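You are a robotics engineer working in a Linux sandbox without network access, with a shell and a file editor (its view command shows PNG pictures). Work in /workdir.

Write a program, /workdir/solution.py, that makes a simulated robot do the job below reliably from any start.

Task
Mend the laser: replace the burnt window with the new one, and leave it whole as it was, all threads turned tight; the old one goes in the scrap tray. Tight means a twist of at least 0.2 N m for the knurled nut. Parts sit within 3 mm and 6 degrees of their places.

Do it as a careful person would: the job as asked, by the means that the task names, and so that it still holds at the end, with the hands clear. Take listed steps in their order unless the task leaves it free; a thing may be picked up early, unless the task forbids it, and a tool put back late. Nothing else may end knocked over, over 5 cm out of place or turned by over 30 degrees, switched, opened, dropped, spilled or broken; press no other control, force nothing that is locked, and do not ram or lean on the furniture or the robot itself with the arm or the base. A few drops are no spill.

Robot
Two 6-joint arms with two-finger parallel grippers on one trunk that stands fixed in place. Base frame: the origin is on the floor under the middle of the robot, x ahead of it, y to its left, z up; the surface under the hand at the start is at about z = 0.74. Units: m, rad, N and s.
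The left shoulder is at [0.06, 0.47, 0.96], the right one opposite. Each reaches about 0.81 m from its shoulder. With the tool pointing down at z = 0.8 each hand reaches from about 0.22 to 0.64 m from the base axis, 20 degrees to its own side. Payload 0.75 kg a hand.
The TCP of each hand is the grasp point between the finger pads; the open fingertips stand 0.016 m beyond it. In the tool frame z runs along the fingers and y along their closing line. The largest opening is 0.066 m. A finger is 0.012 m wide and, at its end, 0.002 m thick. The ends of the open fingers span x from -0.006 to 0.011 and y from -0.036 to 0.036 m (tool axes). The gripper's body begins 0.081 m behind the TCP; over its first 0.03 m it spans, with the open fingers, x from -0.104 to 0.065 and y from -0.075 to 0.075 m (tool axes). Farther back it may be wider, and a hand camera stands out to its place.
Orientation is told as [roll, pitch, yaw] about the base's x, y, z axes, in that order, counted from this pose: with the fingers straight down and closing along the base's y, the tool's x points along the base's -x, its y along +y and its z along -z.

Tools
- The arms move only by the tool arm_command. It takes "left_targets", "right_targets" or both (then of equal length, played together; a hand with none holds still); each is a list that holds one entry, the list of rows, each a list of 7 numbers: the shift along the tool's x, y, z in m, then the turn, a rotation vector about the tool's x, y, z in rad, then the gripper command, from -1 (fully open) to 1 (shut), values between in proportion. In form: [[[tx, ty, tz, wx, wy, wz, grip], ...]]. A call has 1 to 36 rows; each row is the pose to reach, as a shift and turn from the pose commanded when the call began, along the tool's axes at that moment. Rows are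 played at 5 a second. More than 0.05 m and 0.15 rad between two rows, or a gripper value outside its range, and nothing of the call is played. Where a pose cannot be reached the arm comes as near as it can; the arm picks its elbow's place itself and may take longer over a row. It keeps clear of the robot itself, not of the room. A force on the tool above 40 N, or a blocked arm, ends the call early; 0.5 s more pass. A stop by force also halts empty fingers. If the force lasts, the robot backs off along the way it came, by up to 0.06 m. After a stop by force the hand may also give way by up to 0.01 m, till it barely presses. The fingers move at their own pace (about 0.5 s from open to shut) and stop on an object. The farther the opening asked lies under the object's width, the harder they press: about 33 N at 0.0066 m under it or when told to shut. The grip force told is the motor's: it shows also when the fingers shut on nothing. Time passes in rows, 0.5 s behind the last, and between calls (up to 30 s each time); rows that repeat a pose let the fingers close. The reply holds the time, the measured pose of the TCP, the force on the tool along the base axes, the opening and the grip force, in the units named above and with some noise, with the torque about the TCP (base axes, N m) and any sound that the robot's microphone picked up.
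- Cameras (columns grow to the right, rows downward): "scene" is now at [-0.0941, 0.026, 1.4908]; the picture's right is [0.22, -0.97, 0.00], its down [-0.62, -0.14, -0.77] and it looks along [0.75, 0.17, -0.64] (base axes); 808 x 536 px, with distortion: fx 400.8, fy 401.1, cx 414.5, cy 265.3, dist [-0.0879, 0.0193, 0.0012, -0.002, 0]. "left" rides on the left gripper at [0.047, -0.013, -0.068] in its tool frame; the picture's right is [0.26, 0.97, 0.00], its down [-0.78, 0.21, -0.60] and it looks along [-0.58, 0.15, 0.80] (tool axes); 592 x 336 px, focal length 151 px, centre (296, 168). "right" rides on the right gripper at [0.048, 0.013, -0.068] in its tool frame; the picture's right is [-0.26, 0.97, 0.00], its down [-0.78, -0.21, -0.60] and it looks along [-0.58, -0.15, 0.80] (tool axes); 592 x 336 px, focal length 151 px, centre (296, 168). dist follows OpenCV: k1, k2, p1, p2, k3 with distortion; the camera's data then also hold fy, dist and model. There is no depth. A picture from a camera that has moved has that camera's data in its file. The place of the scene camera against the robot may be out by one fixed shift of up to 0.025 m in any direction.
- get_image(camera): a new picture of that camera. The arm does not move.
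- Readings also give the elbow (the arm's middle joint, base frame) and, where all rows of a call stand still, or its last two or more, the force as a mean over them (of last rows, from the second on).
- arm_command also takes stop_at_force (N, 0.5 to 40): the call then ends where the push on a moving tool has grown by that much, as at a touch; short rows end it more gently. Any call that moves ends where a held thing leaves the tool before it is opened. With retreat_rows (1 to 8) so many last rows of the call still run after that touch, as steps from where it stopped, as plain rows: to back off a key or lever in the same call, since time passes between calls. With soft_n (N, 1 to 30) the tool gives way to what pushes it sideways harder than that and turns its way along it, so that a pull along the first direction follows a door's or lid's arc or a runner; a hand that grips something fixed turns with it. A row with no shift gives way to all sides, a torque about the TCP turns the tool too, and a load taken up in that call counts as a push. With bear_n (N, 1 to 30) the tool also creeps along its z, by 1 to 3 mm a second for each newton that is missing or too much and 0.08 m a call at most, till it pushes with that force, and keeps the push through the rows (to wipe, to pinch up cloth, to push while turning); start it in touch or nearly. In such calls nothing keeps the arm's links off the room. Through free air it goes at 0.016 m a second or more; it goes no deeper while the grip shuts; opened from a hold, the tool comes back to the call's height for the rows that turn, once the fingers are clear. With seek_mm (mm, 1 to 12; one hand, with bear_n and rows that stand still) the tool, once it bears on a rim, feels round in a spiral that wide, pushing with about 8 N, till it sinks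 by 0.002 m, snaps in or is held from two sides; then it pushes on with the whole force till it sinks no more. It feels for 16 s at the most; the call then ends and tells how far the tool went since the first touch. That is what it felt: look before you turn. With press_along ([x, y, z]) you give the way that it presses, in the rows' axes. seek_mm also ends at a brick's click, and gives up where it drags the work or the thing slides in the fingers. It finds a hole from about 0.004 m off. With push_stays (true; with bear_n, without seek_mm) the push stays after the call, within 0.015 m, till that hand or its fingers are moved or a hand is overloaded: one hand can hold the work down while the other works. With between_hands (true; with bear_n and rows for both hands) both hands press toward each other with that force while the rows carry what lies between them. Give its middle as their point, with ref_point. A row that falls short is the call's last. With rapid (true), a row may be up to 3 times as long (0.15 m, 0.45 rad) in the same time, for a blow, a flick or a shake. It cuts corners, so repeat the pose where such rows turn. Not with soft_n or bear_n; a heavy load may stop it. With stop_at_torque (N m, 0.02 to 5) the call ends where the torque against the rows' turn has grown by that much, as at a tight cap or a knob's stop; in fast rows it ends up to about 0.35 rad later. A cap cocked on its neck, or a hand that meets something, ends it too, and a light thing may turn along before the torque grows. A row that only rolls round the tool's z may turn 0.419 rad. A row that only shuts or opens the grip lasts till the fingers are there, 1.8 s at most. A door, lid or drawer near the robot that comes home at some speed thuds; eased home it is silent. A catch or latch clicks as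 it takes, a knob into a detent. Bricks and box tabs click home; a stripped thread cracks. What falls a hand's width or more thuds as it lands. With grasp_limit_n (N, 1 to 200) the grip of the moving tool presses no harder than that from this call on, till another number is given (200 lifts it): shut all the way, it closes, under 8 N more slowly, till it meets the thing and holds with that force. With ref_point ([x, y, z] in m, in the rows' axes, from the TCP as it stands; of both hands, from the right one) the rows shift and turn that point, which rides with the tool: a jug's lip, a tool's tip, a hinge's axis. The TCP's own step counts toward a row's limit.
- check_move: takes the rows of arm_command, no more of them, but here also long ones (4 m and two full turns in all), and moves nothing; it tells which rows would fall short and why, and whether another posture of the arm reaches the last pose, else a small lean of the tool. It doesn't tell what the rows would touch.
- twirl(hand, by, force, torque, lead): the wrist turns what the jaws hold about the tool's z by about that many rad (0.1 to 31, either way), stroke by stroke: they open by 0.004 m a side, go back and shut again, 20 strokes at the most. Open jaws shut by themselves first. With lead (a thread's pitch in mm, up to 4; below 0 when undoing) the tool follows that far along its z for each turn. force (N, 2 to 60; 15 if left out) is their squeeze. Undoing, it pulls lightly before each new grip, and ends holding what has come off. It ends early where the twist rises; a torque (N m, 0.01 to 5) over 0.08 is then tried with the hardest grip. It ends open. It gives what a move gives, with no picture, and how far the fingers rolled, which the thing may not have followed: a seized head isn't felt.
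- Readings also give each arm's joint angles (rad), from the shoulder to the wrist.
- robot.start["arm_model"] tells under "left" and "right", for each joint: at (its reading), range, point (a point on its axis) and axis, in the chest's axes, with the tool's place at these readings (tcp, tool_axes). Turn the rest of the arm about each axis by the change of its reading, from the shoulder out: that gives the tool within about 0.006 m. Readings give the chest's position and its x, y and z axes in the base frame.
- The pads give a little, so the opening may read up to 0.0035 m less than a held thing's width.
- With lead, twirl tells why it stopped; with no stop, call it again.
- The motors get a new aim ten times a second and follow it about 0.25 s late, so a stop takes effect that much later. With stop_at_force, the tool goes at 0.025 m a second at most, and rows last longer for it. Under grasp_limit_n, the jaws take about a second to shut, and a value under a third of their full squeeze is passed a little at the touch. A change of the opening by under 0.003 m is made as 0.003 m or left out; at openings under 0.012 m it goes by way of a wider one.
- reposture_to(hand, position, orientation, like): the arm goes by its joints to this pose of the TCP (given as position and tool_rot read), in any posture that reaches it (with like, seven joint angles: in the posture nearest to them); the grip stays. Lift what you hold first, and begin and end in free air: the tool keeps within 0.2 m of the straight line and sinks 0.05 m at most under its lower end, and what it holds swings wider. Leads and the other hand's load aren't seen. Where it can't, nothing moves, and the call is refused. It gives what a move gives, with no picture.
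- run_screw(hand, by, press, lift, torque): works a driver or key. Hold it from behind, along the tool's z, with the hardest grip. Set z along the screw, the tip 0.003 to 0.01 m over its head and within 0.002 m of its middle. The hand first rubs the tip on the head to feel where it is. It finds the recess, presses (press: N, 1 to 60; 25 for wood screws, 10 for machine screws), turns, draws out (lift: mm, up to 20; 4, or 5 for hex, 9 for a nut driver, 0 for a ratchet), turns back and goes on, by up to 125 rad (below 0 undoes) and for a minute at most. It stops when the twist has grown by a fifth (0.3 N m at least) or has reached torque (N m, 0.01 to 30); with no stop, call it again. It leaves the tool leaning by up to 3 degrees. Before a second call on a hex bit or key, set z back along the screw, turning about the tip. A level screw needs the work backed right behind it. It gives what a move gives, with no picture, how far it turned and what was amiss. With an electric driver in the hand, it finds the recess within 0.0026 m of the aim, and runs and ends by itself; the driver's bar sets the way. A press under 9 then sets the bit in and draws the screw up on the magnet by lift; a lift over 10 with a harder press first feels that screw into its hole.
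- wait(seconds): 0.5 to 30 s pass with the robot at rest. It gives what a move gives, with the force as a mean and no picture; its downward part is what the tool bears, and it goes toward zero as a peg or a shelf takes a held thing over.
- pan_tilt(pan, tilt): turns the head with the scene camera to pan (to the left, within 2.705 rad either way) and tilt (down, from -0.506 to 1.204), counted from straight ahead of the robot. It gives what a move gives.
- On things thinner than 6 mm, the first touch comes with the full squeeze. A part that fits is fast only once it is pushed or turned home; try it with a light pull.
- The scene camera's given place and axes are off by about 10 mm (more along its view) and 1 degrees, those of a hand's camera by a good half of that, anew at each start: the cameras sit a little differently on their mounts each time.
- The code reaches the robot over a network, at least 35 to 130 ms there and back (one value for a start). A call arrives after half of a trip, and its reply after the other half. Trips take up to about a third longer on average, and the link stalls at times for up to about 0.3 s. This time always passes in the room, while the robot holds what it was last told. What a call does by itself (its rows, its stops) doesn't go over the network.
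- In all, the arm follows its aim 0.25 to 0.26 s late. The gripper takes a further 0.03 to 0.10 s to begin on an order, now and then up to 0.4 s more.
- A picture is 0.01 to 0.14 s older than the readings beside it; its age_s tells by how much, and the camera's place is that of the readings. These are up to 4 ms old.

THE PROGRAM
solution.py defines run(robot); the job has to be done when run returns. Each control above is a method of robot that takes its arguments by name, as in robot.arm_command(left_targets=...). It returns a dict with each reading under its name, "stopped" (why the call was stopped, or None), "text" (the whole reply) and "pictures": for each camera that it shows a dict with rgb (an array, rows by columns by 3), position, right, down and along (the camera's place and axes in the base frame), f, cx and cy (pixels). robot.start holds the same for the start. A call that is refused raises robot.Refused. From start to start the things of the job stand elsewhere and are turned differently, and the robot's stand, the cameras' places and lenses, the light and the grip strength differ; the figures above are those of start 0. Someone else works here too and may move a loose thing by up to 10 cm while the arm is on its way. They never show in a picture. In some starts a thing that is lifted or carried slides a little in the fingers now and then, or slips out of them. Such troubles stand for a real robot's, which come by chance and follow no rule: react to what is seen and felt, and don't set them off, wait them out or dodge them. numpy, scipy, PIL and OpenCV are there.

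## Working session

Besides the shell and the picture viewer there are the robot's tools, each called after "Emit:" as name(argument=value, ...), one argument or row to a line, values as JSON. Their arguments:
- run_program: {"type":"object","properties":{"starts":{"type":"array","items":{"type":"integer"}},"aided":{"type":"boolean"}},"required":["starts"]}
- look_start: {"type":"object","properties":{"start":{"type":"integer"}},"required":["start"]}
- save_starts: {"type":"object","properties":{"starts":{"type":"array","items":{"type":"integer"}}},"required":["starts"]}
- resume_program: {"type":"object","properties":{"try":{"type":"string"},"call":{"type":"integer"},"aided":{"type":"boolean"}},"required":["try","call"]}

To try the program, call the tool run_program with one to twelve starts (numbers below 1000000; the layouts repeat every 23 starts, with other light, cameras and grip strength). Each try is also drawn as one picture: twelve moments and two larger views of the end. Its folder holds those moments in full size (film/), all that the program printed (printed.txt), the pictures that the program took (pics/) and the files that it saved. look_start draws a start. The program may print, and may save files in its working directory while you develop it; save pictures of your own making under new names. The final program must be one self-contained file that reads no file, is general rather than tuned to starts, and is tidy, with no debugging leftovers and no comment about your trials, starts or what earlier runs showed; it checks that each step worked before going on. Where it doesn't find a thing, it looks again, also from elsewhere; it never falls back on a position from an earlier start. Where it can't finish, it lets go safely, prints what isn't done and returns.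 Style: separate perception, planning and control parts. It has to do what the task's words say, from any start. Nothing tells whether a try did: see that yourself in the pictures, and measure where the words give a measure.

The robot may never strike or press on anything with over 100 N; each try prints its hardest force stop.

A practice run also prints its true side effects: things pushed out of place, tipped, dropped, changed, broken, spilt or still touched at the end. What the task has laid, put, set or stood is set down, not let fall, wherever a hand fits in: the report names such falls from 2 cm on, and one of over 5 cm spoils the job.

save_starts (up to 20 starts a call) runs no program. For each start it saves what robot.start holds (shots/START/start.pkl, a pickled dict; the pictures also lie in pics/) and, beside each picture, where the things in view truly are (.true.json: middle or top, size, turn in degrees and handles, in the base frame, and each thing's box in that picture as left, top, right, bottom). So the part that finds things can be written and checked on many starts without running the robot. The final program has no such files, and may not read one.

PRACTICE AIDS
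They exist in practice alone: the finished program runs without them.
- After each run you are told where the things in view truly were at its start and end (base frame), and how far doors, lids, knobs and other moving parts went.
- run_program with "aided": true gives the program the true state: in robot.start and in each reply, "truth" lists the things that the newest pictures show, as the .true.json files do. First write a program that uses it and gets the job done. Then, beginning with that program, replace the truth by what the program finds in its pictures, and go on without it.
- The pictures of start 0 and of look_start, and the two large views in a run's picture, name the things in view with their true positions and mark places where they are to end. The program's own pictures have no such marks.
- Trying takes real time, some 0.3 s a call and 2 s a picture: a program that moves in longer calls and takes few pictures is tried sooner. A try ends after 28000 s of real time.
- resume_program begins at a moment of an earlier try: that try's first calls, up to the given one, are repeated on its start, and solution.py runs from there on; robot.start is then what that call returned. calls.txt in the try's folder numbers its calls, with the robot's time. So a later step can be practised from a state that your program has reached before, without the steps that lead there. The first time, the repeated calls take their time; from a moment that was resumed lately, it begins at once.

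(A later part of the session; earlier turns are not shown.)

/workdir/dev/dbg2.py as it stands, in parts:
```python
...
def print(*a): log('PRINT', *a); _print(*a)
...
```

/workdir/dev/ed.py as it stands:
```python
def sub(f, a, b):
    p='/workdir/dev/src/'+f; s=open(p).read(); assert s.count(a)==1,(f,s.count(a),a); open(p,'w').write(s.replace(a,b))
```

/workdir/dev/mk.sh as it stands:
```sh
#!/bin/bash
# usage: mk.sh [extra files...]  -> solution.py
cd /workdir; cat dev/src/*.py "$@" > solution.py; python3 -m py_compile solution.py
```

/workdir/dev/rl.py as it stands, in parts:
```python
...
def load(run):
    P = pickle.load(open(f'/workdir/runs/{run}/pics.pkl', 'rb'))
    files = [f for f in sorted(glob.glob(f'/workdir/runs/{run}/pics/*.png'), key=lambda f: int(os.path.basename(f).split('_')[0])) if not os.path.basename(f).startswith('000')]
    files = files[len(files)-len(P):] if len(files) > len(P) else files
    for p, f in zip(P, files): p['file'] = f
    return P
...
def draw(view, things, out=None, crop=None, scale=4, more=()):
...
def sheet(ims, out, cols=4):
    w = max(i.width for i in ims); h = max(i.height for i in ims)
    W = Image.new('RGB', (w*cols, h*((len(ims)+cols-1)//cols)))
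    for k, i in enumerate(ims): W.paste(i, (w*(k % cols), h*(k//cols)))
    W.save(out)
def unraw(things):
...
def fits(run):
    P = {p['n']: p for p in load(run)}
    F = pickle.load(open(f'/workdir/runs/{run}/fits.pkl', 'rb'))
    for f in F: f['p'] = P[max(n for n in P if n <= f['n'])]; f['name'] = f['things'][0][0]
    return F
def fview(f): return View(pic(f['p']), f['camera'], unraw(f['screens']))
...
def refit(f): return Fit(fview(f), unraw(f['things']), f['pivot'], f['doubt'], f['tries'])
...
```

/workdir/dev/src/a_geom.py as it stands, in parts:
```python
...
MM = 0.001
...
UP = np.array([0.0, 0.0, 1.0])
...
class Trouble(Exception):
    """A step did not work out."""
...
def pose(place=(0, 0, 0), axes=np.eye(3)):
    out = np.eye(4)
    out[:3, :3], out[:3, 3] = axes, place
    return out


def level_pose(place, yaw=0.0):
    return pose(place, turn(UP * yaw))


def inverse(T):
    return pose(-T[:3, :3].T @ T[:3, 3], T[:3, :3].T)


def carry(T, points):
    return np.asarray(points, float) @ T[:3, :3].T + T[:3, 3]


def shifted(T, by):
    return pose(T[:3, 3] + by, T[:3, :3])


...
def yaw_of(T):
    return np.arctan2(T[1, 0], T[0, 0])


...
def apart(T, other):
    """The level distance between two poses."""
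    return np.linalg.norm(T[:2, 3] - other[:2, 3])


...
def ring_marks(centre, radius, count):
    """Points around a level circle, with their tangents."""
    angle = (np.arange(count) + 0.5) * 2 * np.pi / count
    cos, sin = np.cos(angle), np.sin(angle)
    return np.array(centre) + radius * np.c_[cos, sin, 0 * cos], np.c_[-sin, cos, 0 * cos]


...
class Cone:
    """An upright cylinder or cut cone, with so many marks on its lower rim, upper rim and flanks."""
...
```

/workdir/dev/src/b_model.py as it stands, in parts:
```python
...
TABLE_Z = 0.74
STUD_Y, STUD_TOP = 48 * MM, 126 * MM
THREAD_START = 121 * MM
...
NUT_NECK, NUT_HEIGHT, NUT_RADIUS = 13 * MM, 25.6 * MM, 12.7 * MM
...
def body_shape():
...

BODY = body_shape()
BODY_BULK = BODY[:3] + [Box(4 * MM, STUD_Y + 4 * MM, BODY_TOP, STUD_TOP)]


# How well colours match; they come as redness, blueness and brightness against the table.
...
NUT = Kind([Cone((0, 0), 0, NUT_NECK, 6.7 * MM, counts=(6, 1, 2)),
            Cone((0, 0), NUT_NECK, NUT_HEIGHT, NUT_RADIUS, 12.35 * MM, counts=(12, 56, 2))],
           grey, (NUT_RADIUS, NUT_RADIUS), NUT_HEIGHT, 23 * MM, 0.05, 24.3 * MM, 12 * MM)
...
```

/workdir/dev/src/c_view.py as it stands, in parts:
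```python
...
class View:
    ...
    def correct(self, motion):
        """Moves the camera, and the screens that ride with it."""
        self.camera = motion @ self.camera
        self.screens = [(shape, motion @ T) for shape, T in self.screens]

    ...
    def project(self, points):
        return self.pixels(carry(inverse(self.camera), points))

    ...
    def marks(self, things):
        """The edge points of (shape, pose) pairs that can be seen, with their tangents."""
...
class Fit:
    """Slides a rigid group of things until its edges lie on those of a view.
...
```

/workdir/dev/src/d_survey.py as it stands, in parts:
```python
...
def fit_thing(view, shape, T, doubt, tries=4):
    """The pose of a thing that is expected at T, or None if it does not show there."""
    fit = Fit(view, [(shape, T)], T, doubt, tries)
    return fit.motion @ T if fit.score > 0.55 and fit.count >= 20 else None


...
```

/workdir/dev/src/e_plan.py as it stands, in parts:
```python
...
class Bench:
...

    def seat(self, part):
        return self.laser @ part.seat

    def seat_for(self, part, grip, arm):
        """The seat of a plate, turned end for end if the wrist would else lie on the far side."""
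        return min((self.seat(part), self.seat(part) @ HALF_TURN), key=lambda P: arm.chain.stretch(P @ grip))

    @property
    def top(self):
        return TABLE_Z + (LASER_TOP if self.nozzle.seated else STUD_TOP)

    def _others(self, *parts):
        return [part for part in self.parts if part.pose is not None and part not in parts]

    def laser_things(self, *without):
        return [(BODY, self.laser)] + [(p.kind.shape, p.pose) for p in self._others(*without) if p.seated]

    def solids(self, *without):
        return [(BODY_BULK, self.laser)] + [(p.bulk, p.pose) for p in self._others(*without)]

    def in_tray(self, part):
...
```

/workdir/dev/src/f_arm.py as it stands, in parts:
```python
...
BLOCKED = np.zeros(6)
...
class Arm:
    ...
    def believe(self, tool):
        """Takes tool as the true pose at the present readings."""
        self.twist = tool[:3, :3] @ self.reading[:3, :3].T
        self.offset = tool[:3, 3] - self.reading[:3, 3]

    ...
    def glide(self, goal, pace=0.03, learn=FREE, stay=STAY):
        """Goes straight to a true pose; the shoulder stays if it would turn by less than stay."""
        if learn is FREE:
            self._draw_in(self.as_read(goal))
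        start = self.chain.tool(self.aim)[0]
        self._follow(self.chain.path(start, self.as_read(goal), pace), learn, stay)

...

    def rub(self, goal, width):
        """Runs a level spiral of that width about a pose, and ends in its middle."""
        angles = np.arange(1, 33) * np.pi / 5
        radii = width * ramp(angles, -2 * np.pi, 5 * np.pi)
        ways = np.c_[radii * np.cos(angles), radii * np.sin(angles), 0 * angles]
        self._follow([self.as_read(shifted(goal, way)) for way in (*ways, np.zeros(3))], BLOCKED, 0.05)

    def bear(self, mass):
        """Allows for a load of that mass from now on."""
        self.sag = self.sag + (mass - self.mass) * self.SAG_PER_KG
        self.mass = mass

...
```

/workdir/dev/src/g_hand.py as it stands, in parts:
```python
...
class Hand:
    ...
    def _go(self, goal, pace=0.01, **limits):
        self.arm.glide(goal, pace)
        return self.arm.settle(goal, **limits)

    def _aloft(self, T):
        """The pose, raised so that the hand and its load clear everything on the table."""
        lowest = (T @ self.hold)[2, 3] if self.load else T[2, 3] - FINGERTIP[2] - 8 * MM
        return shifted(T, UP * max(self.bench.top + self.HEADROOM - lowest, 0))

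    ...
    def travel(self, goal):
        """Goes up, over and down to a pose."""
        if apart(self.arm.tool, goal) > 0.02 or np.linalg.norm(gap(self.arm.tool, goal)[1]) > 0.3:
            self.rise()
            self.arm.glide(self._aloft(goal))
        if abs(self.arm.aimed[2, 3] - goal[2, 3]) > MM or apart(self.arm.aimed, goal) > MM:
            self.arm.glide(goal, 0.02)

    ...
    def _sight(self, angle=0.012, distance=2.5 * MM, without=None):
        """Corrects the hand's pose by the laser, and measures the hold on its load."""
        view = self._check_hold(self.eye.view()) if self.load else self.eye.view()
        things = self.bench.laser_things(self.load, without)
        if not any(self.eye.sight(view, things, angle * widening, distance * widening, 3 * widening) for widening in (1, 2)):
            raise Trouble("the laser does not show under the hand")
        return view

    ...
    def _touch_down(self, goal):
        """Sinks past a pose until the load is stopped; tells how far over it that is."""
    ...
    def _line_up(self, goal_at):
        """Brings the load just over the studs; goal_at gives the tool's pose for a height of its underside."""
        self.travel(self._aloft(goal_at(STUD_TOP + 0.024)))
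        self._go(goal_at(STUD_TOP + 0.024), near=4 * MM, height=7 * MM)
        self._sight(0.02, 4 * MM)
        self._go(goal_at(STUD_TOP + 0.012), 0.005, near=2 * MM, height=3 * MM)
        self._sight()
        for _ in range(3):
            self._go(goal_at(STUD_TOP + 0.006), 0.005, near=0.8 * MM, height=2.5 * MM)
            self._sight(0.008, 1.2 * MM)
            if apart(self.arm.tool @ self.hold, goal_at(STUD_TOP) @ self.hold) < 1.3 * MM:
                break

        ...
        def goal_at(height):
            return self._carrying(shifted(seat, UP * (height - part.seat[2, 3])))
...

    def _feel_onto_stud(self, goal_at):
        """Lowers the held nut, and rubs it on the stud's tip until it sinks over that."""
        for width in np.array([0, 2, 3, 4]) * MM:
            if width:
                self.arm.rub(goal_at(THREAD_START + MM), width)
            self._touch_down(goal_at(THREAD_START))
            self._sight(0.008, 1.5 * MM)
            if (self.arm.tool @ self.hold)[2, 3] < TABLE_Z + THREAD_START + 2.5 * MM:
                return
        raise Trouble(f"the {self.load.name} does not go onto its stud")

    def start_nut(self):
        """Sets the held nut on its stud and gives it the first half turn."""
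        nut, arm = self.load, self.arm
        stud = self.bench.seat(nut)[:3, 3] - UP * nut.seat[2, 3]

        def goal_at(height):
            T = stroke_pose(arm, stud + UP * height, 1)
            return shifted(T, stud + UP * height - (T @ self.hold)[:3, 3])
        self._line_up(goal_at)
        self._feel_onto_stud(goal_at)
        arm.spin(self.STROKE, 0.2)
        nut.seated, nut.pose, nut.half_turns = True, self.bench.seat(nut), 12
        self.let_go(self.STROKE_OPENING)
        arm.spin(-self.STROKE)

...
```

```bash
cd /workdir; grep -A12 "EXP seek" runs/040_start5/log.txt | cut -c1-250 | grep -v "^right\|joint\|elbow" ; grep "EXP\|toseat\|held" runs/040_start5/log.txt | cut -c1-130; grep "seek_mm" runs/040_start5/log.txt | cut -c1-700
```

```text
EXP seek time_s: 1001.6
left_position: [0.4993, 0.1522, 0.8842]
left_tool_rot: [-0.035, 0.052, 0.969]
left_wrist_force: [8.7, -7.3, 6.3]
left_mean force: [3.74, -2.15, 8.18]
left_wrist_torque: [0.22, 0.31, -0.03]
left_width: 0.0246
left_gripper_force: 32.5
  held [397.4 220.1 756.2] [-0.   0.1  0.3] in [-0.5  0.3 27.1] [('knur', [399.0, 220.0, 772.0], 93.0, 0), ('knur', [388.0, 278.0,
  held [491.2 159.  887.9] [ -0.3   0.3 -35.9] in [-0.6  0.4 27.5] [('knur', [493.0, 158.0, 904.0], 58.0, 1), ('knur', [388.0, 278
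  toseat [-0.8  1.6 33.1] tilt 0.4
  held [491.8 160.  875.6] [ -0.3   0.4 -35.7] in [-0.4  0.5 27.4] [('knur', [494.0, 157.0, 891.0], 59.0, 1), ('knur', [388.0, 278
  toseat [ 0.   1.1 20.6] tilt 0.4
  held [491.8 158.7 873.6] [ -0.8   0.2 -35.7] in [-0.2  0.5 27.3] [('knur', [494.0, 156.0, 889.0], 59.0, 1), ('knur', [388.0, 278
  toseat [ 0.2 -0.6 19. ] tilt 0.8
EXP [ 2.  -1.5  0. ] 4 above 3.1 at [ 0.4 -0.6  4. ]
EXP  w 2.0 cmd -2.0 at [-0.5  0.   4.1] F [2.  0.4 0.9]
EXP  w 2.5 cmd 2.4 at [ 1.2 -1.7  4.2] F [-4.2  1.2  0.7]
EXP  w 2.9 cmd -2.9 at [ 0.1 -0.5  4.1] F [ 2.4 -1.7  1.4]
EXP  w 3.4 cmd 3.4 at [ 1.6 -1.8  4.3] F [10.5 -8.8  7.7]
EXP  w 3.8 cmd -3.8 at [-1.   0.7  4.1] F [13.9 -7.3  8.1]
EXP  w 4.2 cmd 4.2 at [ 4.1 -2.6  2.8] F [-3.5  0.9 -2.2]
EXP  w 4.7 cmd -4.7 at [ 3.1 -2.6  1.7] F [11.4 -7.1 -6.4]
  held [496.2 154.1 858.9] [ -1.6  -1.3 -35.7] in [-0.1  0.5 27.4] [('knur', [498.0, 151.0, 874.0], 59.0, 3), ('knur', [388.0, 278
  toseat [ 4.7 -5.3  3.7] tilt 2.0
EXP [-3.   2.5  0. ] 2.5 above -1.9 at [ 2.1 -0.7  2.5]
EXP [2.5 1.5 0. ] 6 above 3.3 at [ 0.9 -0.9  6. ]
EXP  w 2.0 cmd -2.0 at [ 0.6 -0.5  6. ] F [16.2 -9.   6.2]
EXP  w 2.5 cmd 2.4 at [ 1.6 -1.5  5.9] F [12.4 -9.   7.8]
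EXP  w 2.9 cmd -2.9 at [-1.1 -0.2  6.3] F [-0.9  1.6 -1. ]
EXP  w 3.4 cmd 3.4 at [ 1.6 -3.1  6.1] F [ 11.6 -10.4   8.1]
EXP  w 3.8 cmd -3.8 at [-1.5 -0.4  6. ] F [ 5.8 -2.   3.4]
EXP  w 4.2 cmd 4.2 at [ 3.2 -4.   5.9] F [ 13.  -11.3   7.4]
EXP  w 4.7 cmd -4.7 at [-0.8  1.3  5.7] F [ 8.9 -4.4  4.7]
EXP  w 5.2 cmd 5.2 at [ 3.  -4.8  5.8] F [ 5.9 -6.7  4.9]
EXP  w 5.6 cmd -5.6 at [-1.   1.8  5.6] F [12.7 -6.1  6.5]
EXP  w 6.0 cmd 6.0 at [ 5.3 -0.6  3. ] F [ 8.9 -6.5  2.2]
  held [500.5 160.7 859.5] [ -1.   -1.5 -35.5] in [-0.   0.3 27.3] [('knur', [502.0, 158.0, 874.0], 59.0, 1), ('knur', [388.0, 278
  toseat [8.5 1.7 5. ] tilt 1.8
#64 t1002 arm l 3r [0 0 0] g1.00 {'bear_n': 8, 'seek_mm': 6} p[499.3 152.2 884.2] r[-2.   3.  55.5] F[ 8.7 -7.3  6.3] T[22. 31. -3
EXP seek time_s: 1001.6
stopped in row 3 (left hand): it sank and bears again, or is held from two sides; the commanded pose is now the measured one
  held [498.5 153.6 853.6] [ -1.6  -1.5 -35.8] in [ 0.2  0.3 27.4] [('knur', [500.0, 151.0, 868.0], 59.0, 2), ('knur', [388.0, 278
  toseat [ 6.8 -5.6 -1.4] tilt 2.2
#64 t1002 arm l 3r [0 0 0] g1.00 {'bear_n': 8, 'seek_mm': 6} p[499.3 152.2 884.2] r[-2.   3.  55.5] F[ 8.7 -7.3  6.3] T[22. 31. -3.] w24.6 gf32.5 stopped in row 3 (left hand): it sank and bears again, or is held from two sides; the commanded pose is now the measured one ['the left tool went since the first touch: [0.0028, -0.0024, -0.011]']
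```

```bash
cd /workdir; cat > /tmp/t1.py <<'E'
exec(open('/workdir/dev/rl.py').read())
ims=[]
STUD=[Cone((0, 0), 115*MM, STUD_TOP - 1.5 * MM, 3 * MM, counts=(10, 10, 8)), Cone((0, 0), STUD_TOP - 1.5 * MM, STUD_TOP, 3 * MM, 1.8 * MM, counts=(1, 14, 1))]
for run in ('039_start5',):
  for f in fits(run):
    if f['name']!='BODY': continue
    v=fview(f); v.correct(inverse(f['motion'])); L=f['things'][0][1]
    v.screens+=unraw(f['things'][1:])
    for y in (STUD_Y,-STUD_Y):
        T=L@pose((0,y,0))
        if len(v.marks([(STUD,T)])[0])<20: continue
        g=Fit(v,[(STUD,T)],T,[1e-4]*3+[1.5*MM,1.5*MM,.2*MM],3)
        if not g.count: continue
        print(f['n'],y,f'{g.score:.2f}',g.count,g.change[3:]*1000,(v.camera[:3,3]-T[:3,3])*1000)
        c=v.project(T[:3,3]+UP*.12)
        if len(ims)<12: ims.append(draw(v,[(STUD,g.motion@T)],crop=[int(a) for a in (*(c-20),*(c+20))],scale=10))
sheet(ims,'/tmp/a.png')
E
python3 /tmp/t1.py
```

```text
18 0.048 0.73 47 [-0.72  0.32  0.  ] [-16.12 -43.26 245.37]
20 0.048 0.83 31 [-0.83 -0.34 -0.  ] [-15.57 -44.18 229.4 ]
39 0.048 0.77 47 [-0.67  0.24  0.  ] [-13.62 -44.9  243.58]
41 0.048 0.81 36 [-0.9 -0.3 -0. ] [-14.83 -45.11 232.32]
116 0.048 0.15 47 [-1.86 -1.87 -0.01] [-47.11  -6.02 239.22]
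116 -0.048 0.91 49 [-0.72  0.4  -0.01] [-48.56  89.97 239.22]
139 -0.048 0.84 48 [-0.42  0.77  0.  ] [-25.12 -36.74 245.06]
144 -0.048 0.87 24 [-0.45  0.01 -0.  ] [-26.56 -37.26 228.42]
166 -0.048 0.83 48 [-0.22  0.36  0.  ] [-27.62 -36.5  246.72]
169 -0.048 0.71 34 [-0.2   0.35  0.  ] [-27.14 -37.1  231.25]
253 -0.048 0.27 48 [-1.59 -0.69 -0.01] [-50.97 -18.4  228.07]
```

View /tmp/a.png

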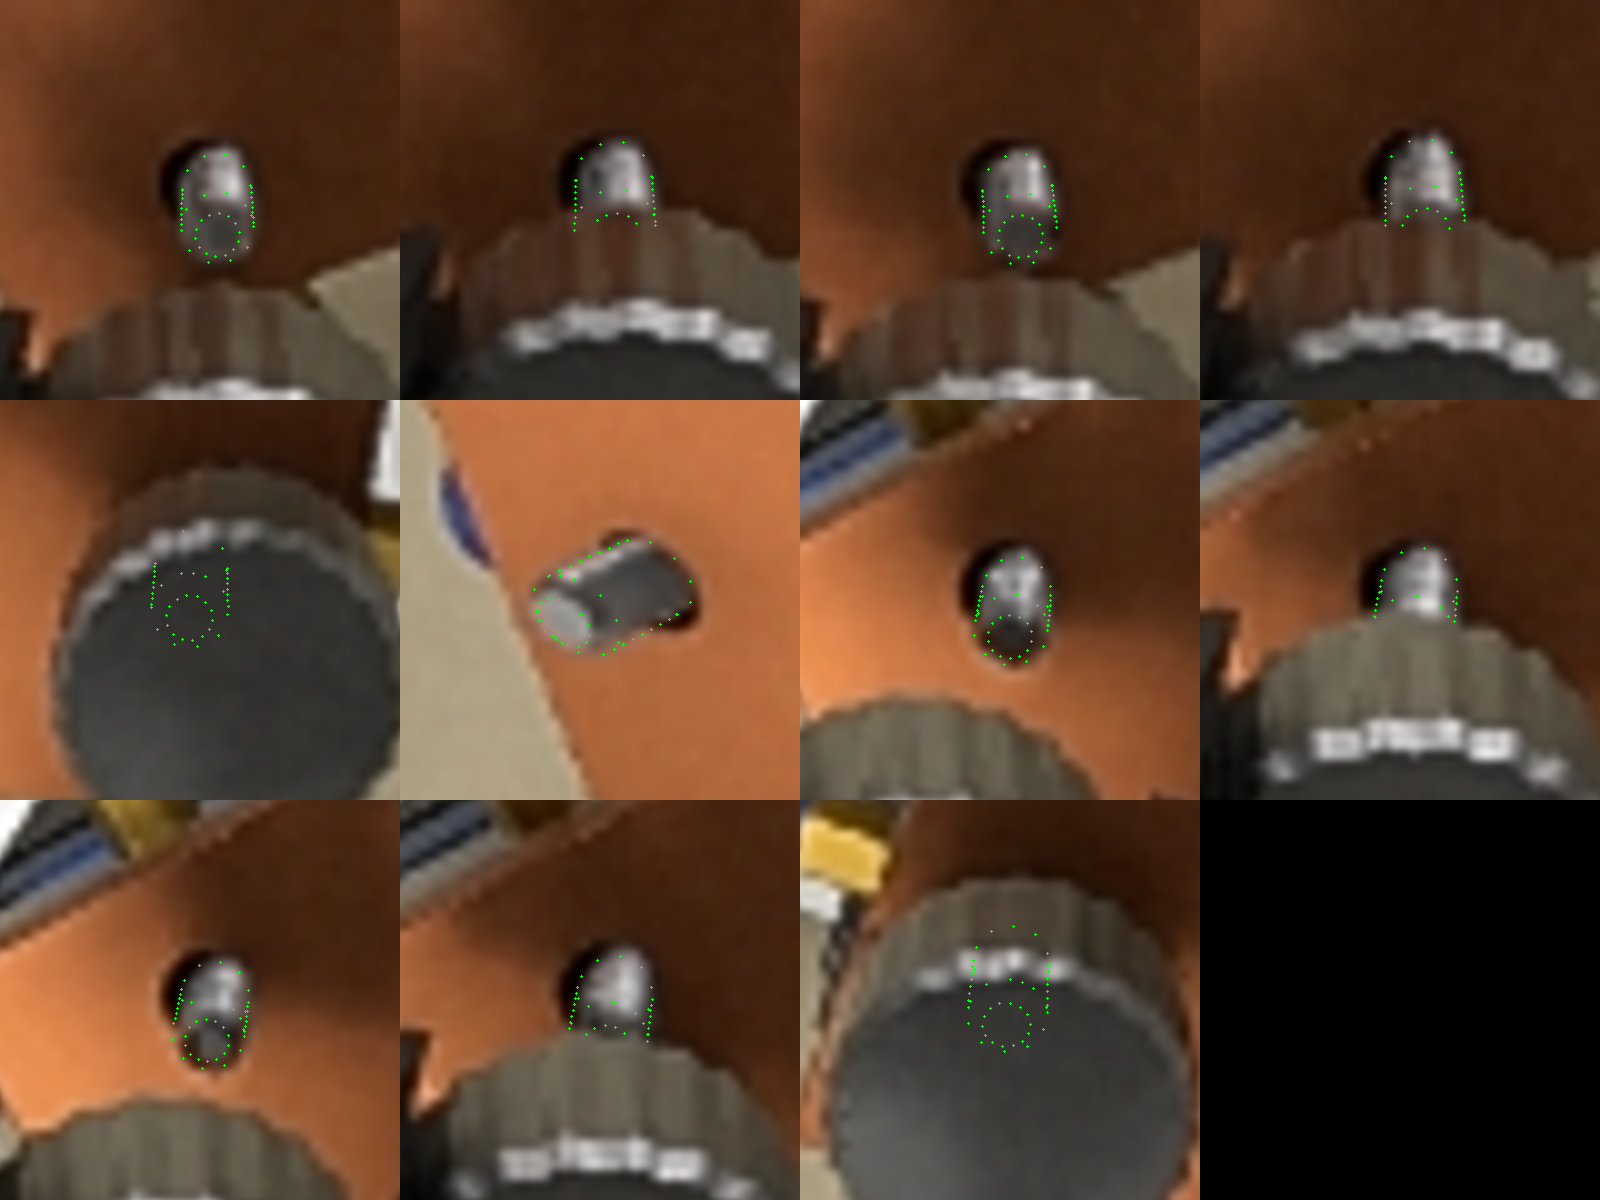

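```bash
cd /workdir; cat > /tmp/t1.py <<'E'
exec(open('/workdir/dev/rl.py').read())
def ring(r,z,n): return ring_marks((0,0,z*MM),r*MM,n)
models={'now':NUT.shape,
 'two':[Cone((0,0),NUT_NECK,24.9*MM,12.7*MM,counts=(12,40,2)),Cone((0,0),24.9*MM,NUT_HEIGHT,12.7*MM,12.0*MM,counts=(1,40,1))],
 'in':[Cone((0,0),NUT_NECK,NUT_HEIGHT,12.7*MM,12.0*MM,counts=(12,56,2))],
 'mid':[Cone((0,0),NUT_NECK,NUT_HEIGHT,12.7*MM,12.2*MM,counts=(24,56,2))]}
for run in ('039_start5','038_start5'):
  F=fits(run)
  for a,f in zip(F,F[1:]):
    if f['name']!='BODY' or a['name']!='NUT' or a['n']!=f['n']: continue
    v=fview(a); v.correct(inverse(f['motion'])); L=f['things'][0][1]
    T=inverse(f['motion'])@a['things'][0][1]
    t=min([t for t in a['p']['truth'] if t['name'].startswith('knur')],key=lambda t:np.linalg.norm(t['centre']-T[:3,3]))
    if t['centre'][2]>0.88: continue
    seat=min((L@pose((0,y,0)) for y in (STUD_Y,-STUD_Y)),key=lambda S:apart(S,T))
    true=np.array(t['centre'])-(0.493,0.158 if seat[1,3]>0.11 else 0.062,0.7528)
    if t['tilt']<2: top=carry(T,(0,0,NUT_HEIGHT)); T=level_pose(top-UP*NUT_HEIGHT,yaw_of(T))
    out=[]
    for k,m in models.items():
        g=Fit(v,[(m,T)],T,[1e-3]*3+[3*MM]*3,2); c=carry(g.motion@T,(0,0,.0128))-UP*.0128
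        out.append(f'{k} {g.score:.2f} {((c-seat[:3,3]-true)*1000).round(1)}')
    print(f['n'],(true*1000).round(1),*out)
E
python3 /tmp/t1.py
```

```text
25 [  2.   -2.  126.2] now 0.79 [-1.8  0.   0.2] two 0.78 [-1.5  0.9 -0.1] in 0.81 [-1.3  1.3 -0.5] mid 0.76 [-1.2  1.7 -1.1]
29 [  1.   -2.  126.2] now 0.77 [-1.  -0.8  0.5] two 0.75 [-0.6  0.2 -0. ] in 0.79 [-0.5  0.5 -0.1] mid 0.74 [-0.3  0.9 -0.9]
33 [  2.   -2.  126.2] now 0.77 [-1.8 -0.6  0.6] two 0.76 [-1.5  0.3  0.2] in 0.79 [-1.3  0.6  0. ] mid 0.75 [-1.2  1.  -0.7]
36 [  2.   -1.  126.2] now 0.76 [-0.9  1.9 -1. ] two 0.78 [-1.2  0.7  0.5] in 0.82 [-1.   1.1  0.2] mid 0.77 [-1.   1.4 -0.3]
46 [  1.   -1.  126.2] now 0.78 [-1.1 -0.9  0.4] two 0.77 [-0.8  0.  -0. ] in 0.78 [-0.7  0.4 -0.2] mid 0.74 [-0.6  0.7 -0.6]
49 [  2.   -1.  126.2] now 0.79 [-1.6 -0.6  1.5] two 0.78 [-1.1  0.5  0.8] in 0.83 [-0.9  0.8  0.6] mid 0.79 [-0.8  1.3 -0.1]
53 [  0.    0.  121.2] now 0.69 [-0.9  2.2 -1.1] two 0.74 [-1.3  0.9  0.3] in 0.76 [-1.2  1.1  0.3] mid 0.70 [-1.2  1.4 -0.1]
155 [  1.    0.  126.2] now 0.86 [-0.4  0.1  0.9] two 0.80 [0.1 1.  0.3] in 0.75 [-0.1  0.1  1.3] mid 0.85 [-0.4 -0.1  1.2]
158 [  2.    0.  126.2] now 0.87 [-1.2 -0.4  1. ] two 0.81 [-0.6  0.5  0.3] in 0.85 [-0.4  0.9  0.1] mid 0.84 [-1.2 -0.7  1.3]
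161 [  1.    0.  126.2] now 0.87 [-1.  -0.3  0.8] two 0.80 [-0.4  0.6  0.1] in 0.86 [-0.2  0.9 -0.1] mid 0.83 [-1.  -0.5  1.1]
176 [  0.    0.  121.2] now 0.79 [-0.7 -0.2  0.2] two 0.80 [-0.2  0.7 -0.3] in 0.86 [ 0.   1.1 -0.6] mid 0.76 [-0.8 -0.4  0.6]
26 [  2.   -2.  126.2] now 0.77 [-0.6  2.1 -2. ] two 0.80 [-1.2  0.7 -0.3] in 0.82 [-1.   1.1 -0.5] mid 0.79 [-0.8  1.5 -1.2]
30 [  0.    0.  121.2] now 0.69 [-1.1  2.1 -0.9] two 0.74 [-1.4  0.7  0.5] in 0.77 [-1.2  1.2  0.1] mid 0.71 [-1.1  1.5 -0.4]
```

```bash
cd /workdir; python3 - <<'E'
exec(open('/workdir/dev/ed.py').read())
sub('b_model.py','''            Cone((0, 0), NUT_NECK, NUT_HEIGHT, NUT_RADIUS, 12.35 * MM, counts=(12, 56, 2))],''','''            Cone((0, 0), NUT_NECK, 24.9 * MM, NUT_RADIUS, counts=(12, 40, 2)),
            Cone((0, 0), 24.9 * MM, NUT_HEIGHT, NUT_RADIUS, 12 * MM, counts=(1, 40, 1))],''')
sub('b_model.py','''BODY = body_shape()
''','''BODY = body_shape()
STUD_END = [Cone((0, 0), 0, 9.5 * MM, 3 * MM, counts=(10, 10, 8)),
            Cone((0, 0), 9.5 * MM, 11 * MM, 3 * MM, 1.8 * MM, counts=(1, 14, 1))]
''')
s=open('/workdir/dev/src/f_arm.py').read(); a=s.index('    def rub('); b=s.index('    def bear(')
open('/workdir/dev/src/f_arm.py','w').write(s[:a]+s[b:])
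s=open('/workdir/dev/src/g_hand.py').read(); a=s.index('    def _feel_onto_stud('); b=s.index('    def start_nut(')
s=s[:a]+'''    def _sight_stud(self, view, nut):
        """Sets the aim right by the stud itself, for the plates lie on the studs with some play."""
        seat, plates = self.bench.seat(nut), self.bench.plates
        view.screens += [(plate.kind.shape, plate.pose) for plate in plates]
        seen = fit_thing(view, STUD_END, seat, [1e-4] * 3 + [1.2 * MM, 1.2 * MM, 0.1 * MM])
        if seen is not None:
            shift = pose(seat[:3, 3] - seen[:3, 3])
            self.arm.believe(shift @ self.arm.tool)
            for plate in plates:
                plate.pose = shift @ plate.pose

    def _feel_onto_stud(self, goal_at):
        """Sets the held nut on the stud's tip, at its middle and then round that, until it sinks over it."""
        arm, nut = self.arm, self.load
        around = ring_marks((0, 0, 0), 1.3 * MM, 6)[0]
        for aside in (np.zeros(3), np.zeros(3), *around[::2], *around[1::2]):
            self._go(shifted(goal_at(STUD_TOP + 3 * MM), aside), 0.003, near=0.5 * MM, height=2 * MM)
            arm.glide(shifted(goal_at(STUD_TOP - 3 * MM), aside), 0.0015, BLOCKED, 0.04)
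            self._touch_down(shifted(goal_at(THREAD_START), aside))
            self._sight(0.008, 1.5 * MM)
            P = arm.tool @ self.hold
            if P[2, 3] < TABLE_Z + THREAD_START + 2.5 * MM and apart(P, self.bench.seat(nut)) < 3.5 * MM:
                return
            arm.glide(shifted(arm.aimed, UP * 0.012), 0.004, BLOCKED)
        raise Trouble(f"the {nut.name} does not go onto its stud")

'''+s[b:]
open('/workdir/dev/src/g_hand.py','w').write(s)
sub('g_hand.py','''        self.travel(self._aloft(goal_at(STUD_TOP + 0.024)))
        self._go(goal_at(STUD_TOP + 0.024), near=4 * MM, height=7 * MM)
        self._sight(0.02, 4 * MM)
''','''        self.travel(self._aloft(goal_at(STUD_TOP + 0.03)))
        self._go(goal_at(STUD_TOP + 0.03), near=4 * MM, height=5 * MM)
        view = self._sight(0.02, 4 * MM)
        if self.load.kind is NUT:
            self._sight_stud(view, self.load)
''')
sub('e_plan.py','''    def _others(self, *parts):''','''    @property
    def plates(self):
        """The plates that are on the studs."""
        return [part for part in self.parts if part.seated and part.kind is not NUT]

    def _others(self, *parts):''')
E
cat > /tmp/t1.py <<'E'
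exec(open('/workdir/dev/rl.py').read())
for run in ('039_start5','038_start5'):
  for f in fits(run):
    if f['name']=='NUT' and f['things'][0][1][2,3]<0.77:
        g=refit(f); t=min([t for t in f['p']['truth'] if t['name'].startswith('knur')],key=lambda t:np.linalg.norm(t['centre']-f['things'][0][1][:3,3]))
        print(f['n'],f['p']['cam'],f"{f['score']:.2f} {g.score:.2f}",g.count,((g.motion@f['things'][0][1])[:3,3]-t['centre']+UP*.0128)*1000)
E
python3 /tmp/t1.py
```

```text
7 left 0.78 0.77 90 [-1.29 -0.41 -3.03]
9 left 0.71 0.78 90 [-1.42 -0.24 -2.64]
13 left 0.78 0.79 74 [-1.16 -0.78 -2.13]
124 left 0.78 0.75 90 [-0.96  0.02 -2.49]
126 left 0.69 0.75 90 [-1.67  1.96 -2.87]
132 left 0.76 0.77 71 [-1.67  2.12 -1.43]
7 left 0.65 0.77 90 [-1.34 -0.56 -2.25]
9 left 0.68 0.78 90 [-1.32 -0.29 -2.47]
13 left 0.72 0.74 75 [-0.99 -0.63 -1.55]
100 left 0.48 0.74 90 [-1.11  0.39 -1.86]
107 scene 0.70 0.77 94 [-2.31  0.65 -0.6 ]
111 left 0.61 0.76 90 [-1.14  1.26 -1.34]
118 scene 0.71 0.77 94 [-2.28  0.61 -0.58]
122 left 0.64 0.74 89 [-1.09  0.94 -0.84]
129 scene 0.71 0.79 94 [-1.76  0.55 -0.53]
133 left 0.66 0.78 90 [-1.34  0.83 -0.54]
140 scene 0.71 0.77 94 [-2.13  0.55 -0.59]
144 left 0.56 0.74 89 [-1.17  0.91 -0.87]
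151 scene 0.71 0.77 94 [-1.98  0.46 -0.57]
155 left 0.61 0.74 89 [-1.08  1.36 -1.45]
```

```bash
cd /workdir; dev/mk.sh dev/dbg.py dev/dbg2.py
```

```text
(no output)
```

Emit:
run_program(
  starts=[118,121,123,124,129,132],
  aided=true,
)

```text
start 118: the program ran to its end; ended at 897 s after 448 calls; force stops 0; side effects: head burnt was dropped, not set down; picture: runs/041_start118/film.png
truly, at the start (base frame, m): new window middle [0.496, -0.105, 0.746], turned 8.0 degrees; air jet block middle [0.443, 0.01, 0.84], turned -90.0 degrees; copper nozzle middle [0.443, 0.01, 0.865], turned -90.0 degrees; knurled nut middle [0.443, 0.058, 0.868], turned -90.0 degrees; knurled nut middle [0.443, -0.038, 0.868], turned -90.0 degrees; burnt window middle [0.443, 0.01, 0.826], turned -90.0 degrees; scrap tray top [0.448, 0.28, 0.744], turned -90.0 degrees; clean pad middle [0.428, -0.24, 0.742], turned -90.0 degrees; scrap tray middle [0.448, 0.28, 0.755], turned -90.0 degrees
truly, at the end (base frame, m): new window middle [0.291, -0.035, 0.746], turned 90.0 degrees; air jet block middle [0.343, 0.133, 0.747], turned -90.0 degrees; copper nozzle middle [0.345, 0.31, 0.758], turned -91.0 degrees; knurled nut middle [0.397, 0.438, 0.753], turned -81.0 degrees; knurled nut middle [0.343, -0.155, 0.753], turned -167.0 degrees; burnt window middle [0.356, -0.022, 0.76], turned -62.0 degrees; scrap tray top [0.448, 0.28, 0.744], turned -90.0 degrees; scrap tray middle [0.448, 0.28, 0.755], turned -90.0 degrees; clean pad middle [0.428, -0.24, 0.742], turned -90.0 degrees
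The burnt window: it slipped out of the fingers; trying again.
The burnt window: the burnt window is not where it was; trying again.
The burnt window: no hand can get at the burnt window; trying again.
The burnt window: no hand can get at the burnt window; trying again.
The burnt window: no hand can get at the burnt window; trying again.
Stopped: no hand can get at the burnt window. Not done: put the burnt window into the scrap tray; put on the new window; put on the air jet block; put on the nozzle; screw the left nut tight; screw the right nut tight; leave the burnt window in the scrap tray.

start 121: the program crashed; ended at 969 s after 525 calls; force stops 0; side effects: head nut0 is still touched; head nut0 does not stay where it was left; picture: runs/041_start121/film.png
truly, at the start (base frame, m): new window middle [0.533, -0.06, 0.75], turned -177.0 degrees; air jet block middle [0.493, 0.11, 0.84], turned -90.0 degrees; copper nozzle middle [0.493, 0.11, 0.865], turned -90.0 degrees; knurled nut middle [0.493, 0.158, 0.868], turned -90.0 degrees; knurled nut middle [0.493, 0.062, 0.868], turned -90.0 degrees; burnt window middle [0.493, 0.11, 0.826], turned -90.0 degrees; scrap tray top [0.498, 0.38, 0.744], turned -90.0 degrees; clean pad middle [0.539, -0.105, 0.742], turned -58.0 degrees; scrap tray middle [0.498, 0.38, 0.755], turned -90.0 degrees
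truly, at the end (base frame, m): new window middle [0.493, 0.11, 0.826], turned -89.0 degrees; air jet block middle [0.494, 0.109, 0.84], turned -90.0 degrees; copper nozzle middle [0.494, 0.109, 0.865], turned -90.0 degrees; knurled nut middle [0.496, 0.157, 0.912], turned 58.0 degrees; knurled nut middle [0.366, 0.261, 0.753], turned 134.0 degrees; burnt window middle [0.499, 0.381, 0.75], turned -90.0 degrees; scrap tray top [0.498, 0.38, 0.744], turned -90.0 degrees; scrap tray middle [0.498, 0.38, 0.755], turned -90.0 degrees; leaflet middle [0.775, 0.246, 0.873], turned -75.0 degrees; clean pad middle [0.539, -0.105, 0.742], turned -58.0 degrees
The nozzle: the nozzle does not go onto the studs; trying again.
The nozzle: the nozzle does not go onto the studs; trying again.
Traceback (most recent call last):
  File "solution.py", line 1944, in run
    Job(SPY[0]).run()
    ~~~~~~~~~~~~~~~^^
  File "solution.py", line 1648, in run
    self.persist(*self.steps[0][1:])
    ~~~~~~~~~~~~^^^^^^^^^^^^^^^^^^^^
  File "solution.py", line 1936, in _p2
    return _persist(job, step, part)
  File "solution.py", line 1805, in persist
    return step(part)
  File "solution.py", line 1788, in screw_on
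    self.fetch(nut).start_nut()
    ~~~~~~~~~~~~~~~~~~~~~~~~~^^
  File "solution.py", line 1885, in g
    try: r = f(self, *a, **k)
             ~^^^^^^^^^^^^^^^
  File "solution.py", line 1583, in start_nut
    self._line_up(goal_at)
    ~~~~~~~~~~~~~^^^^^^^^^
  File "solution.py", line 1459, in _line_up
    self._sight_stud(view, self.load)
    ~~~~~~~~~~~~~~~~^^^^^^^^^^^^^^^^^
  File "solution.py", line 1553, in _sight_stud
    seen = fit_thing(view, STUD_END, seat, [1e-4] * 3 + [1.2 * MM, 1.2 * MM, 0.1 * MM])
  File "solution.py", line 617, in fit_thing
    fit = Fit(view, [(shape, T)], T, doubt, tries)
  File "solution.py", line 1889, in g
    s = show(self, r, SPY[0].n-n, *a, **k)
  File "solution.py", line 1916, in _keep
    FITS.append(dict(n=SPY[0].n, camera=s.view.camera, screens=_raw(s.view.screens), things=_raw(s.things), pivot=s.pivot, doubt=s.doubt, tries=a[4] if len(a) > 4 else 4, score=s.score, motion=s.motion))
                                                                                            ~~~~^^^^^^^^^^
  File "solution.py", line 1913, in _raw
    def _raw(things): return [(_NAMES.get(id(sh)) or [(s.corners, s.planes) for s in sh], T) for sh, T in things]
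                                                       ^^^^^^^^^
AttributeError: 'Cone' object has no attribute 'corners'

start 123: the program ran to its end; ended at 712 s after 370 calls; force stops 0; side effects: none; picture: runs/041_start123/film.png
truly, at the start (base frame, m): new window middle [0.517, -0.035, 0.746], turned 161.0 degrees; air jet block middle [0.443, 0.11, 0.84], turned -90.0 degrees; copper nozzle middle [0.443, 0.11, 0.865], turned -90.0 degrees; knurled nut middle [0.443, 0.158, 0.868], turned -90.0 degrees; knurled nut middle [0.443, 0.062, 0.868], turned -90.0 degrees; burnt window middle [0.443, 0.11, 0.826], turned -90.0 degrees; scrap tray top [0.448, 0.38, 0.744], turned -90.0 degrees; clean pad middle [0.428, -0.14, 0.742], turned -90.0 degrees; scrap tray middle [0.448, 0.38, 0.755], turned -90.0 degrees
truly, at the end (base frame, m): new window middle [0.307, 0.42, 0.746], turned -134.0 degrees; air jet block middle [0.349, 0.152, 0.747], turned -89.0 degrees; copper nozzle middle [0.341, 0.311, 0.758], turned -88.0 degrees; knurled nut middle [0.515, 0.306, 0.753], turned -132.0 degrees; knurled nut middle [0.447, 0.252, 0.753], turned 105.0 degrees; burnt window middle [0.449, 0.383, 0.75], turned -90.0 degrees; scrap tray top [0.447, 0.38, 0.744], turned -90.0 degrees; scrap tray middle [0.447, 0.38, 0.755], turned -90.0 degrees; clean pad middle [0.428, -0.14, 0.742], turned -90.0 degrees
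The left nut: the fingers miss the left nut; trying again.
The new window: the laser does not show under the hand; trying again.
The new window: the laser does not show under the hand; trying again.
The new window: the laser does not show under the hand; trying again.
The new window: the laser does not show under the hand; trying again.
The new window: the laser does not show under the hand; trying again.
Stopped: the laser does not show under the hand. Not done: put on the new window; put on the air jet block; put on the nozzle; screw the left nut tight; screw the right nut tight; leave the burnt window in the scrap tray.

start 124: the program crashed; ended at 885 s after 502 calls; force stops 0; side effects: head nut0 is still touched; picture: runs/041_start124/film.png
truly, at the start (base frame, m): new window middle [0.34, -0.082, 0.746], turned -77.0 degrees; air jet block middle [0.443, 0.01, 0.84], turned -90.0 degrees; copper nozzle middle [0.443, 0.01, 0.865], turned -90.0 degrees; knurled nut middle [0.443, 0.058, 0.868], turned -90.0 degrees; knurled nut middle [0.443, -0.038, 0.868], turned -90.0 degrees; burnt window middle [0.443, 0.01, 0.826], turned -90.0 degrees; scrap tray top [0.448, 0.28, 0.744], turned -90.0 degrees; clean pad middle [0.428, -0.24, 0.742], turned -90.0 degrees; scrap tray middle [0.448, 0.28, 0.755], turned -90.0 degrees; leaflet middle [0.652, -0.024, 0.873], turned -96.0 degrees
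truly, at the end (base frame, m): new window middle [0.443, 0.009, 0.826], turned -90.0 degrees; air jet block middle [0.444, 0.009, 0.84], turned -90.0 degrees; copper nozzle middle [0.443, 0.009, 0.865], turned -91.0 degrees; knurled nut middle [0.445, 0.059, 0.909], turned -125.0 degrees; knurled nut middle [0.346, -0.201, 0.753], turned -172.0 degrees; burnt window middle [0.451, 0.28, 0.75], turned -91.0 degrees; scrap tray top [0.447, 0.28, 0.744], turned -90.0 degrees; leaflet middle [0.652, -0.024, 0.873], turned -96.0 degrees; scrap tray middle [0.447, 0.28, 0.755], turned -90.0 degrees; clean pad middle [0.428, -0.24, 0.742], turned -90.0 degrees
The new window: the laser does not show under the hand; trying again.
The nozzle: the nozzle lies awkwardly; trying again.
Traceback (most recent call last):
  File "solution.py", line 1944, in run
    Job(SPY[0]).run()
    ~~~~~~~~~~~~~~~^^
  File "solution.py", line 1648, in run
    self.persist(*self.steps[0][1:])
    ~~~~~~~~~~~~^^^^^^^^^^^^^^^^^^^^
  File "solution.py", line 1936, in _p2
    return _persist(job, step, part)
  File "solution.py", line 1805, in persist
    return step(part)
  File "solution.py", line 1788, in screw_on
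    self.fetch(nut).start_nut()
    ~~~~~~~~~~~~~~~~~~~~~~~~~^^
  File "solution.py", line 1885, in g
    try: r = f(self, *a, **k)
             ~^^^^^^^^^^^^^^^
  File "solution.py", line 1583, in start_nut
    self._line_up(goal_at)
    ~~~~~~~~~~~~~^^^^^^^^^
  File "solution.py", line 1459, in _line_up
    self._sight_stud(view, self.load)
    ~~~~~~~~~~~~~~~~^^^^^^^^^^^^^^^^^
  File "solution.py", line 1553, in _sight_stud
    seen = fit_thing(view, STUD_END, seat, [1e-4] * 3 + [1.2 * MM, 1.2 * MM, 0.1 * MM])
  File "solution.py", line 617, in fit_thing
    fit = Fit(view, [(shape, T)], T, doubt, tries)
  File "solution.py", line 1889, in g
    s = show(self, r, SPY[0].n-n, *a, **k)
  File "solution.py", line 1916, in _keep
    FITS.append(dict(n=SPY[0].n, camera=s.view.camera, screens=_raw(s.view.screens), things=_raw(s.things), pivot=s.pivot, doubt=s.doubt, tries=a[4] if len(a) > 4 else 4, score=s.score, motion=s.motion))
                                                                                            ~~~~^^^^^^^^^^
  File "solution.py", line 1913, in _raw
    def _raw(things): return [(_NAMES.get(id(sh)) or [(s.corners, s.planes) for s in sh], T) for sh, T in things]
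                                                       ^^^^^^^^^
AttributeError: 'Cone' object has no attribute 'corners'

start 129: the program crashed; ended at 945 s after 508 calls; force stops 0; side effects: head nut0 is still touched; picture: runs/041_start129/film.png
truly, at the start (base frame, m): new window middle [0.549, -0.061, 0.749], turned -98.0 degrees; air jet block middle [0.493, 0.11, 0.84], turned -90.0 degrees; copper nozzle middle [0.493, 0.11, 0.865], turned -90.0 degrees; knurled nut middle [0.493, 0.158, 0.868], turned -90.0 degrees; knurled nut middle [0.493, 0.062, 0.868], turned -90.0 degrees; burnt window middle [0.493, 0.11, 0.826], turned -90.0 degrees; scrap tray top [0.498, 0.38, 0.744], turned -90.0 degrees; clean pad middle [0.487, -0.13, 0.742], turned -92.0 degrees; scrap tray middle [0.498, 0.38, 0.755], turned -90.0 degrees
truly, at the end (base frame, m): new window middle [0.494, 0.109, 0.826], turned -90.0 degrees; air jet block middle [0.494, 0.109, 0.84], turned -90.0 degrees; copper nozzle middle [0.494, 0.109, 0.865], turned -90.0 degrees; knurled nut middle [0.494, 0.158, 0.909], turned 34.0 degrees; knurled nut middle [0.377, 0.224, 0.753], turned 132.0 degrees; burnt window middle [0.499, 0.383, 0.75], turned -90.0 degrees; scrap tray top [0.498, 0.38, 0.744], turned -90.0 degrees; scrap tray middle [0.498, 0.38, 0.755], turned -90.0 degrees; leaflet middle [0.8, 0.028, 0.873], turned -89.0 degrees; clean pad middle [0.494, -0.13, 0.742], turned -94.0 degrees
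The nozzle: the nozzle does not go onto the studs; trying again.
Traceback (most recent call last):
  File "solution.py", line 1944, in run
    Job(SPY[0]).run()
    ~~~~~~~~~~~~~~~^^
  File "solution.py", line 1648, in run
    self.persist(*self.steps[0][1:])
    ~~~~~~~~~~~~^^^^^^^^^^^^^^^^^^^^
  File "solution.py", line 1936, in _p2
    return _persist(job, step, part)
  File "solution.py", line 1805, in persist
    return step(part)
  File "solution.py", line 1788, in screw_on
    self.fetch(nut).start_nut()
    ~~~~~~~~~~~~~~~~~~~~~~~~~^^
  File "solution.py", line 1885, in g
    try: r = f(self, *a, **k)
             ~^^^^^^^^^^^^^^^
  File "solution.py", line 1583, in start_nut
    self._line_up(goal_at)
    ~~~~~~~~~~~~~^^^^^^^^^
  File "solution.py", line 1459, in _line_up
    self._sight_stud(view, self.load)
    ~~~~~~~~~~~~~~~~^^^^^^^^^^^^^^^^^
  File "solution.py", line 1553, in _sight_stud
    seen = fit_thing(view, STUD_END, seat, [1e-4] * 3 + [1.2 * MM, 1.2 * MM, 0.1 * MM])
  File "solution.py", line 617, in fit_thing
    fit = Fit(view, [(shape, T)], T, doubt, tries)
  File "solution.py", line 1889, in g
    s = show(self, r, SPY[0].n-n, *a, **k)
  File "solution.py", line 1916, in _keep
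    FITS.append(dict(n=SPY[0].n, camera=s.view.camera, screens=_raw(s.view.screens), things=_raw(s.things), pivot=s.pivot, doubt=s.doubt, tries=a[4] if len(a) > 4 else 4, score=s.score, motion=s.motion))
                                                                                            ~~~~^^^^^^^^^^
  File "solution.py", line 1913, in _raw
    def _raw(things): return [(_NAMES.get(id(sh)) or [(s.corners, s.planes) for s in sh], T) for sh, T in things]
                                                       ^^^^^^^^^
AttributeError: 'Cone' object has no attribute 'corners'

start 132: the program ran to its end; ended at 1022 s after 513 calls; force stops 1, the hardest at 46 N; side effects: none; picture: runs/041_start132/film.png
truly, at the start (base frame, m): new window middle [0.321, -0.063, 0.75], turned 114.0 degrees; air jet block middle [0.443, 0.01, 0.84], turned -90.0 degrees; copper nozzle middle [0.443, 0.01, 0.865], turned -90.0 degrees; knurled nut middle [0.443, 0.058, 0.868], turned -90.0 degrees; knurled nut middle [0.443, -0.038, 0.868], turned -90.0 degrees; burnt window middle [0.443, 0.01, 0.826], turned -90.0 degrees; scrap tray top [0.448, 0.28, 0.744], turned -90.0 degrees; clean pad middle [0.321, -0.112, 0.742], turned -89.0 degrees; scrap tray middle [0.448, 0.28, 0.755], turned -90.0 degrees
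truly, at the end (base frame, m): new window middle [0.298, 0.009, 0.746], turned -1.0 degrees; air jet block middle [0.321, 0.139, 0.747], turned -94.0 degrees; copper nozzle middle [0.323, 0.316, 0.758], turned -94.0 degrees; knurled nut middle [0.415, 0.15, 0.753], turned 101.0 degrees; knurled nut middle [0.421, -0.136, 0.753], turned 9.0 degrees; burnt window middle [0.451, 0.279, 0.75], turned -91.0 degrees; scrap tray top [0.447, 0.28, 0.744], turned -90.0 degrees; scrap tray middle [0.447, 0.28, 0.755], turned -90.0 degrees; clean pad middle [0.321, -0.113, 0.742], turned -89.0 degrees
The new window: there is no room for the new window; trying again.
The nozzle: the left arm did not get through; trying again.
The air jet block: it slipped out of the fingers; trying again.
The burnt window: it slipped out of the fingers; trying again.
The new window: the left arm did not get through; trying again.
The new window: the left arm did not get through; trying again.
The new window: the new window has been moved; trying again.
The new window: the new window has been moved; trying again.
The new window: the new window has been moved; trying again.
Stopped: the new window has been moved. Not done: put on the new window; put on the air jet block; put on the nozzle; screw the left nut tight; screw the right nut tight; leave the burnt window in the scrap tray.
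```

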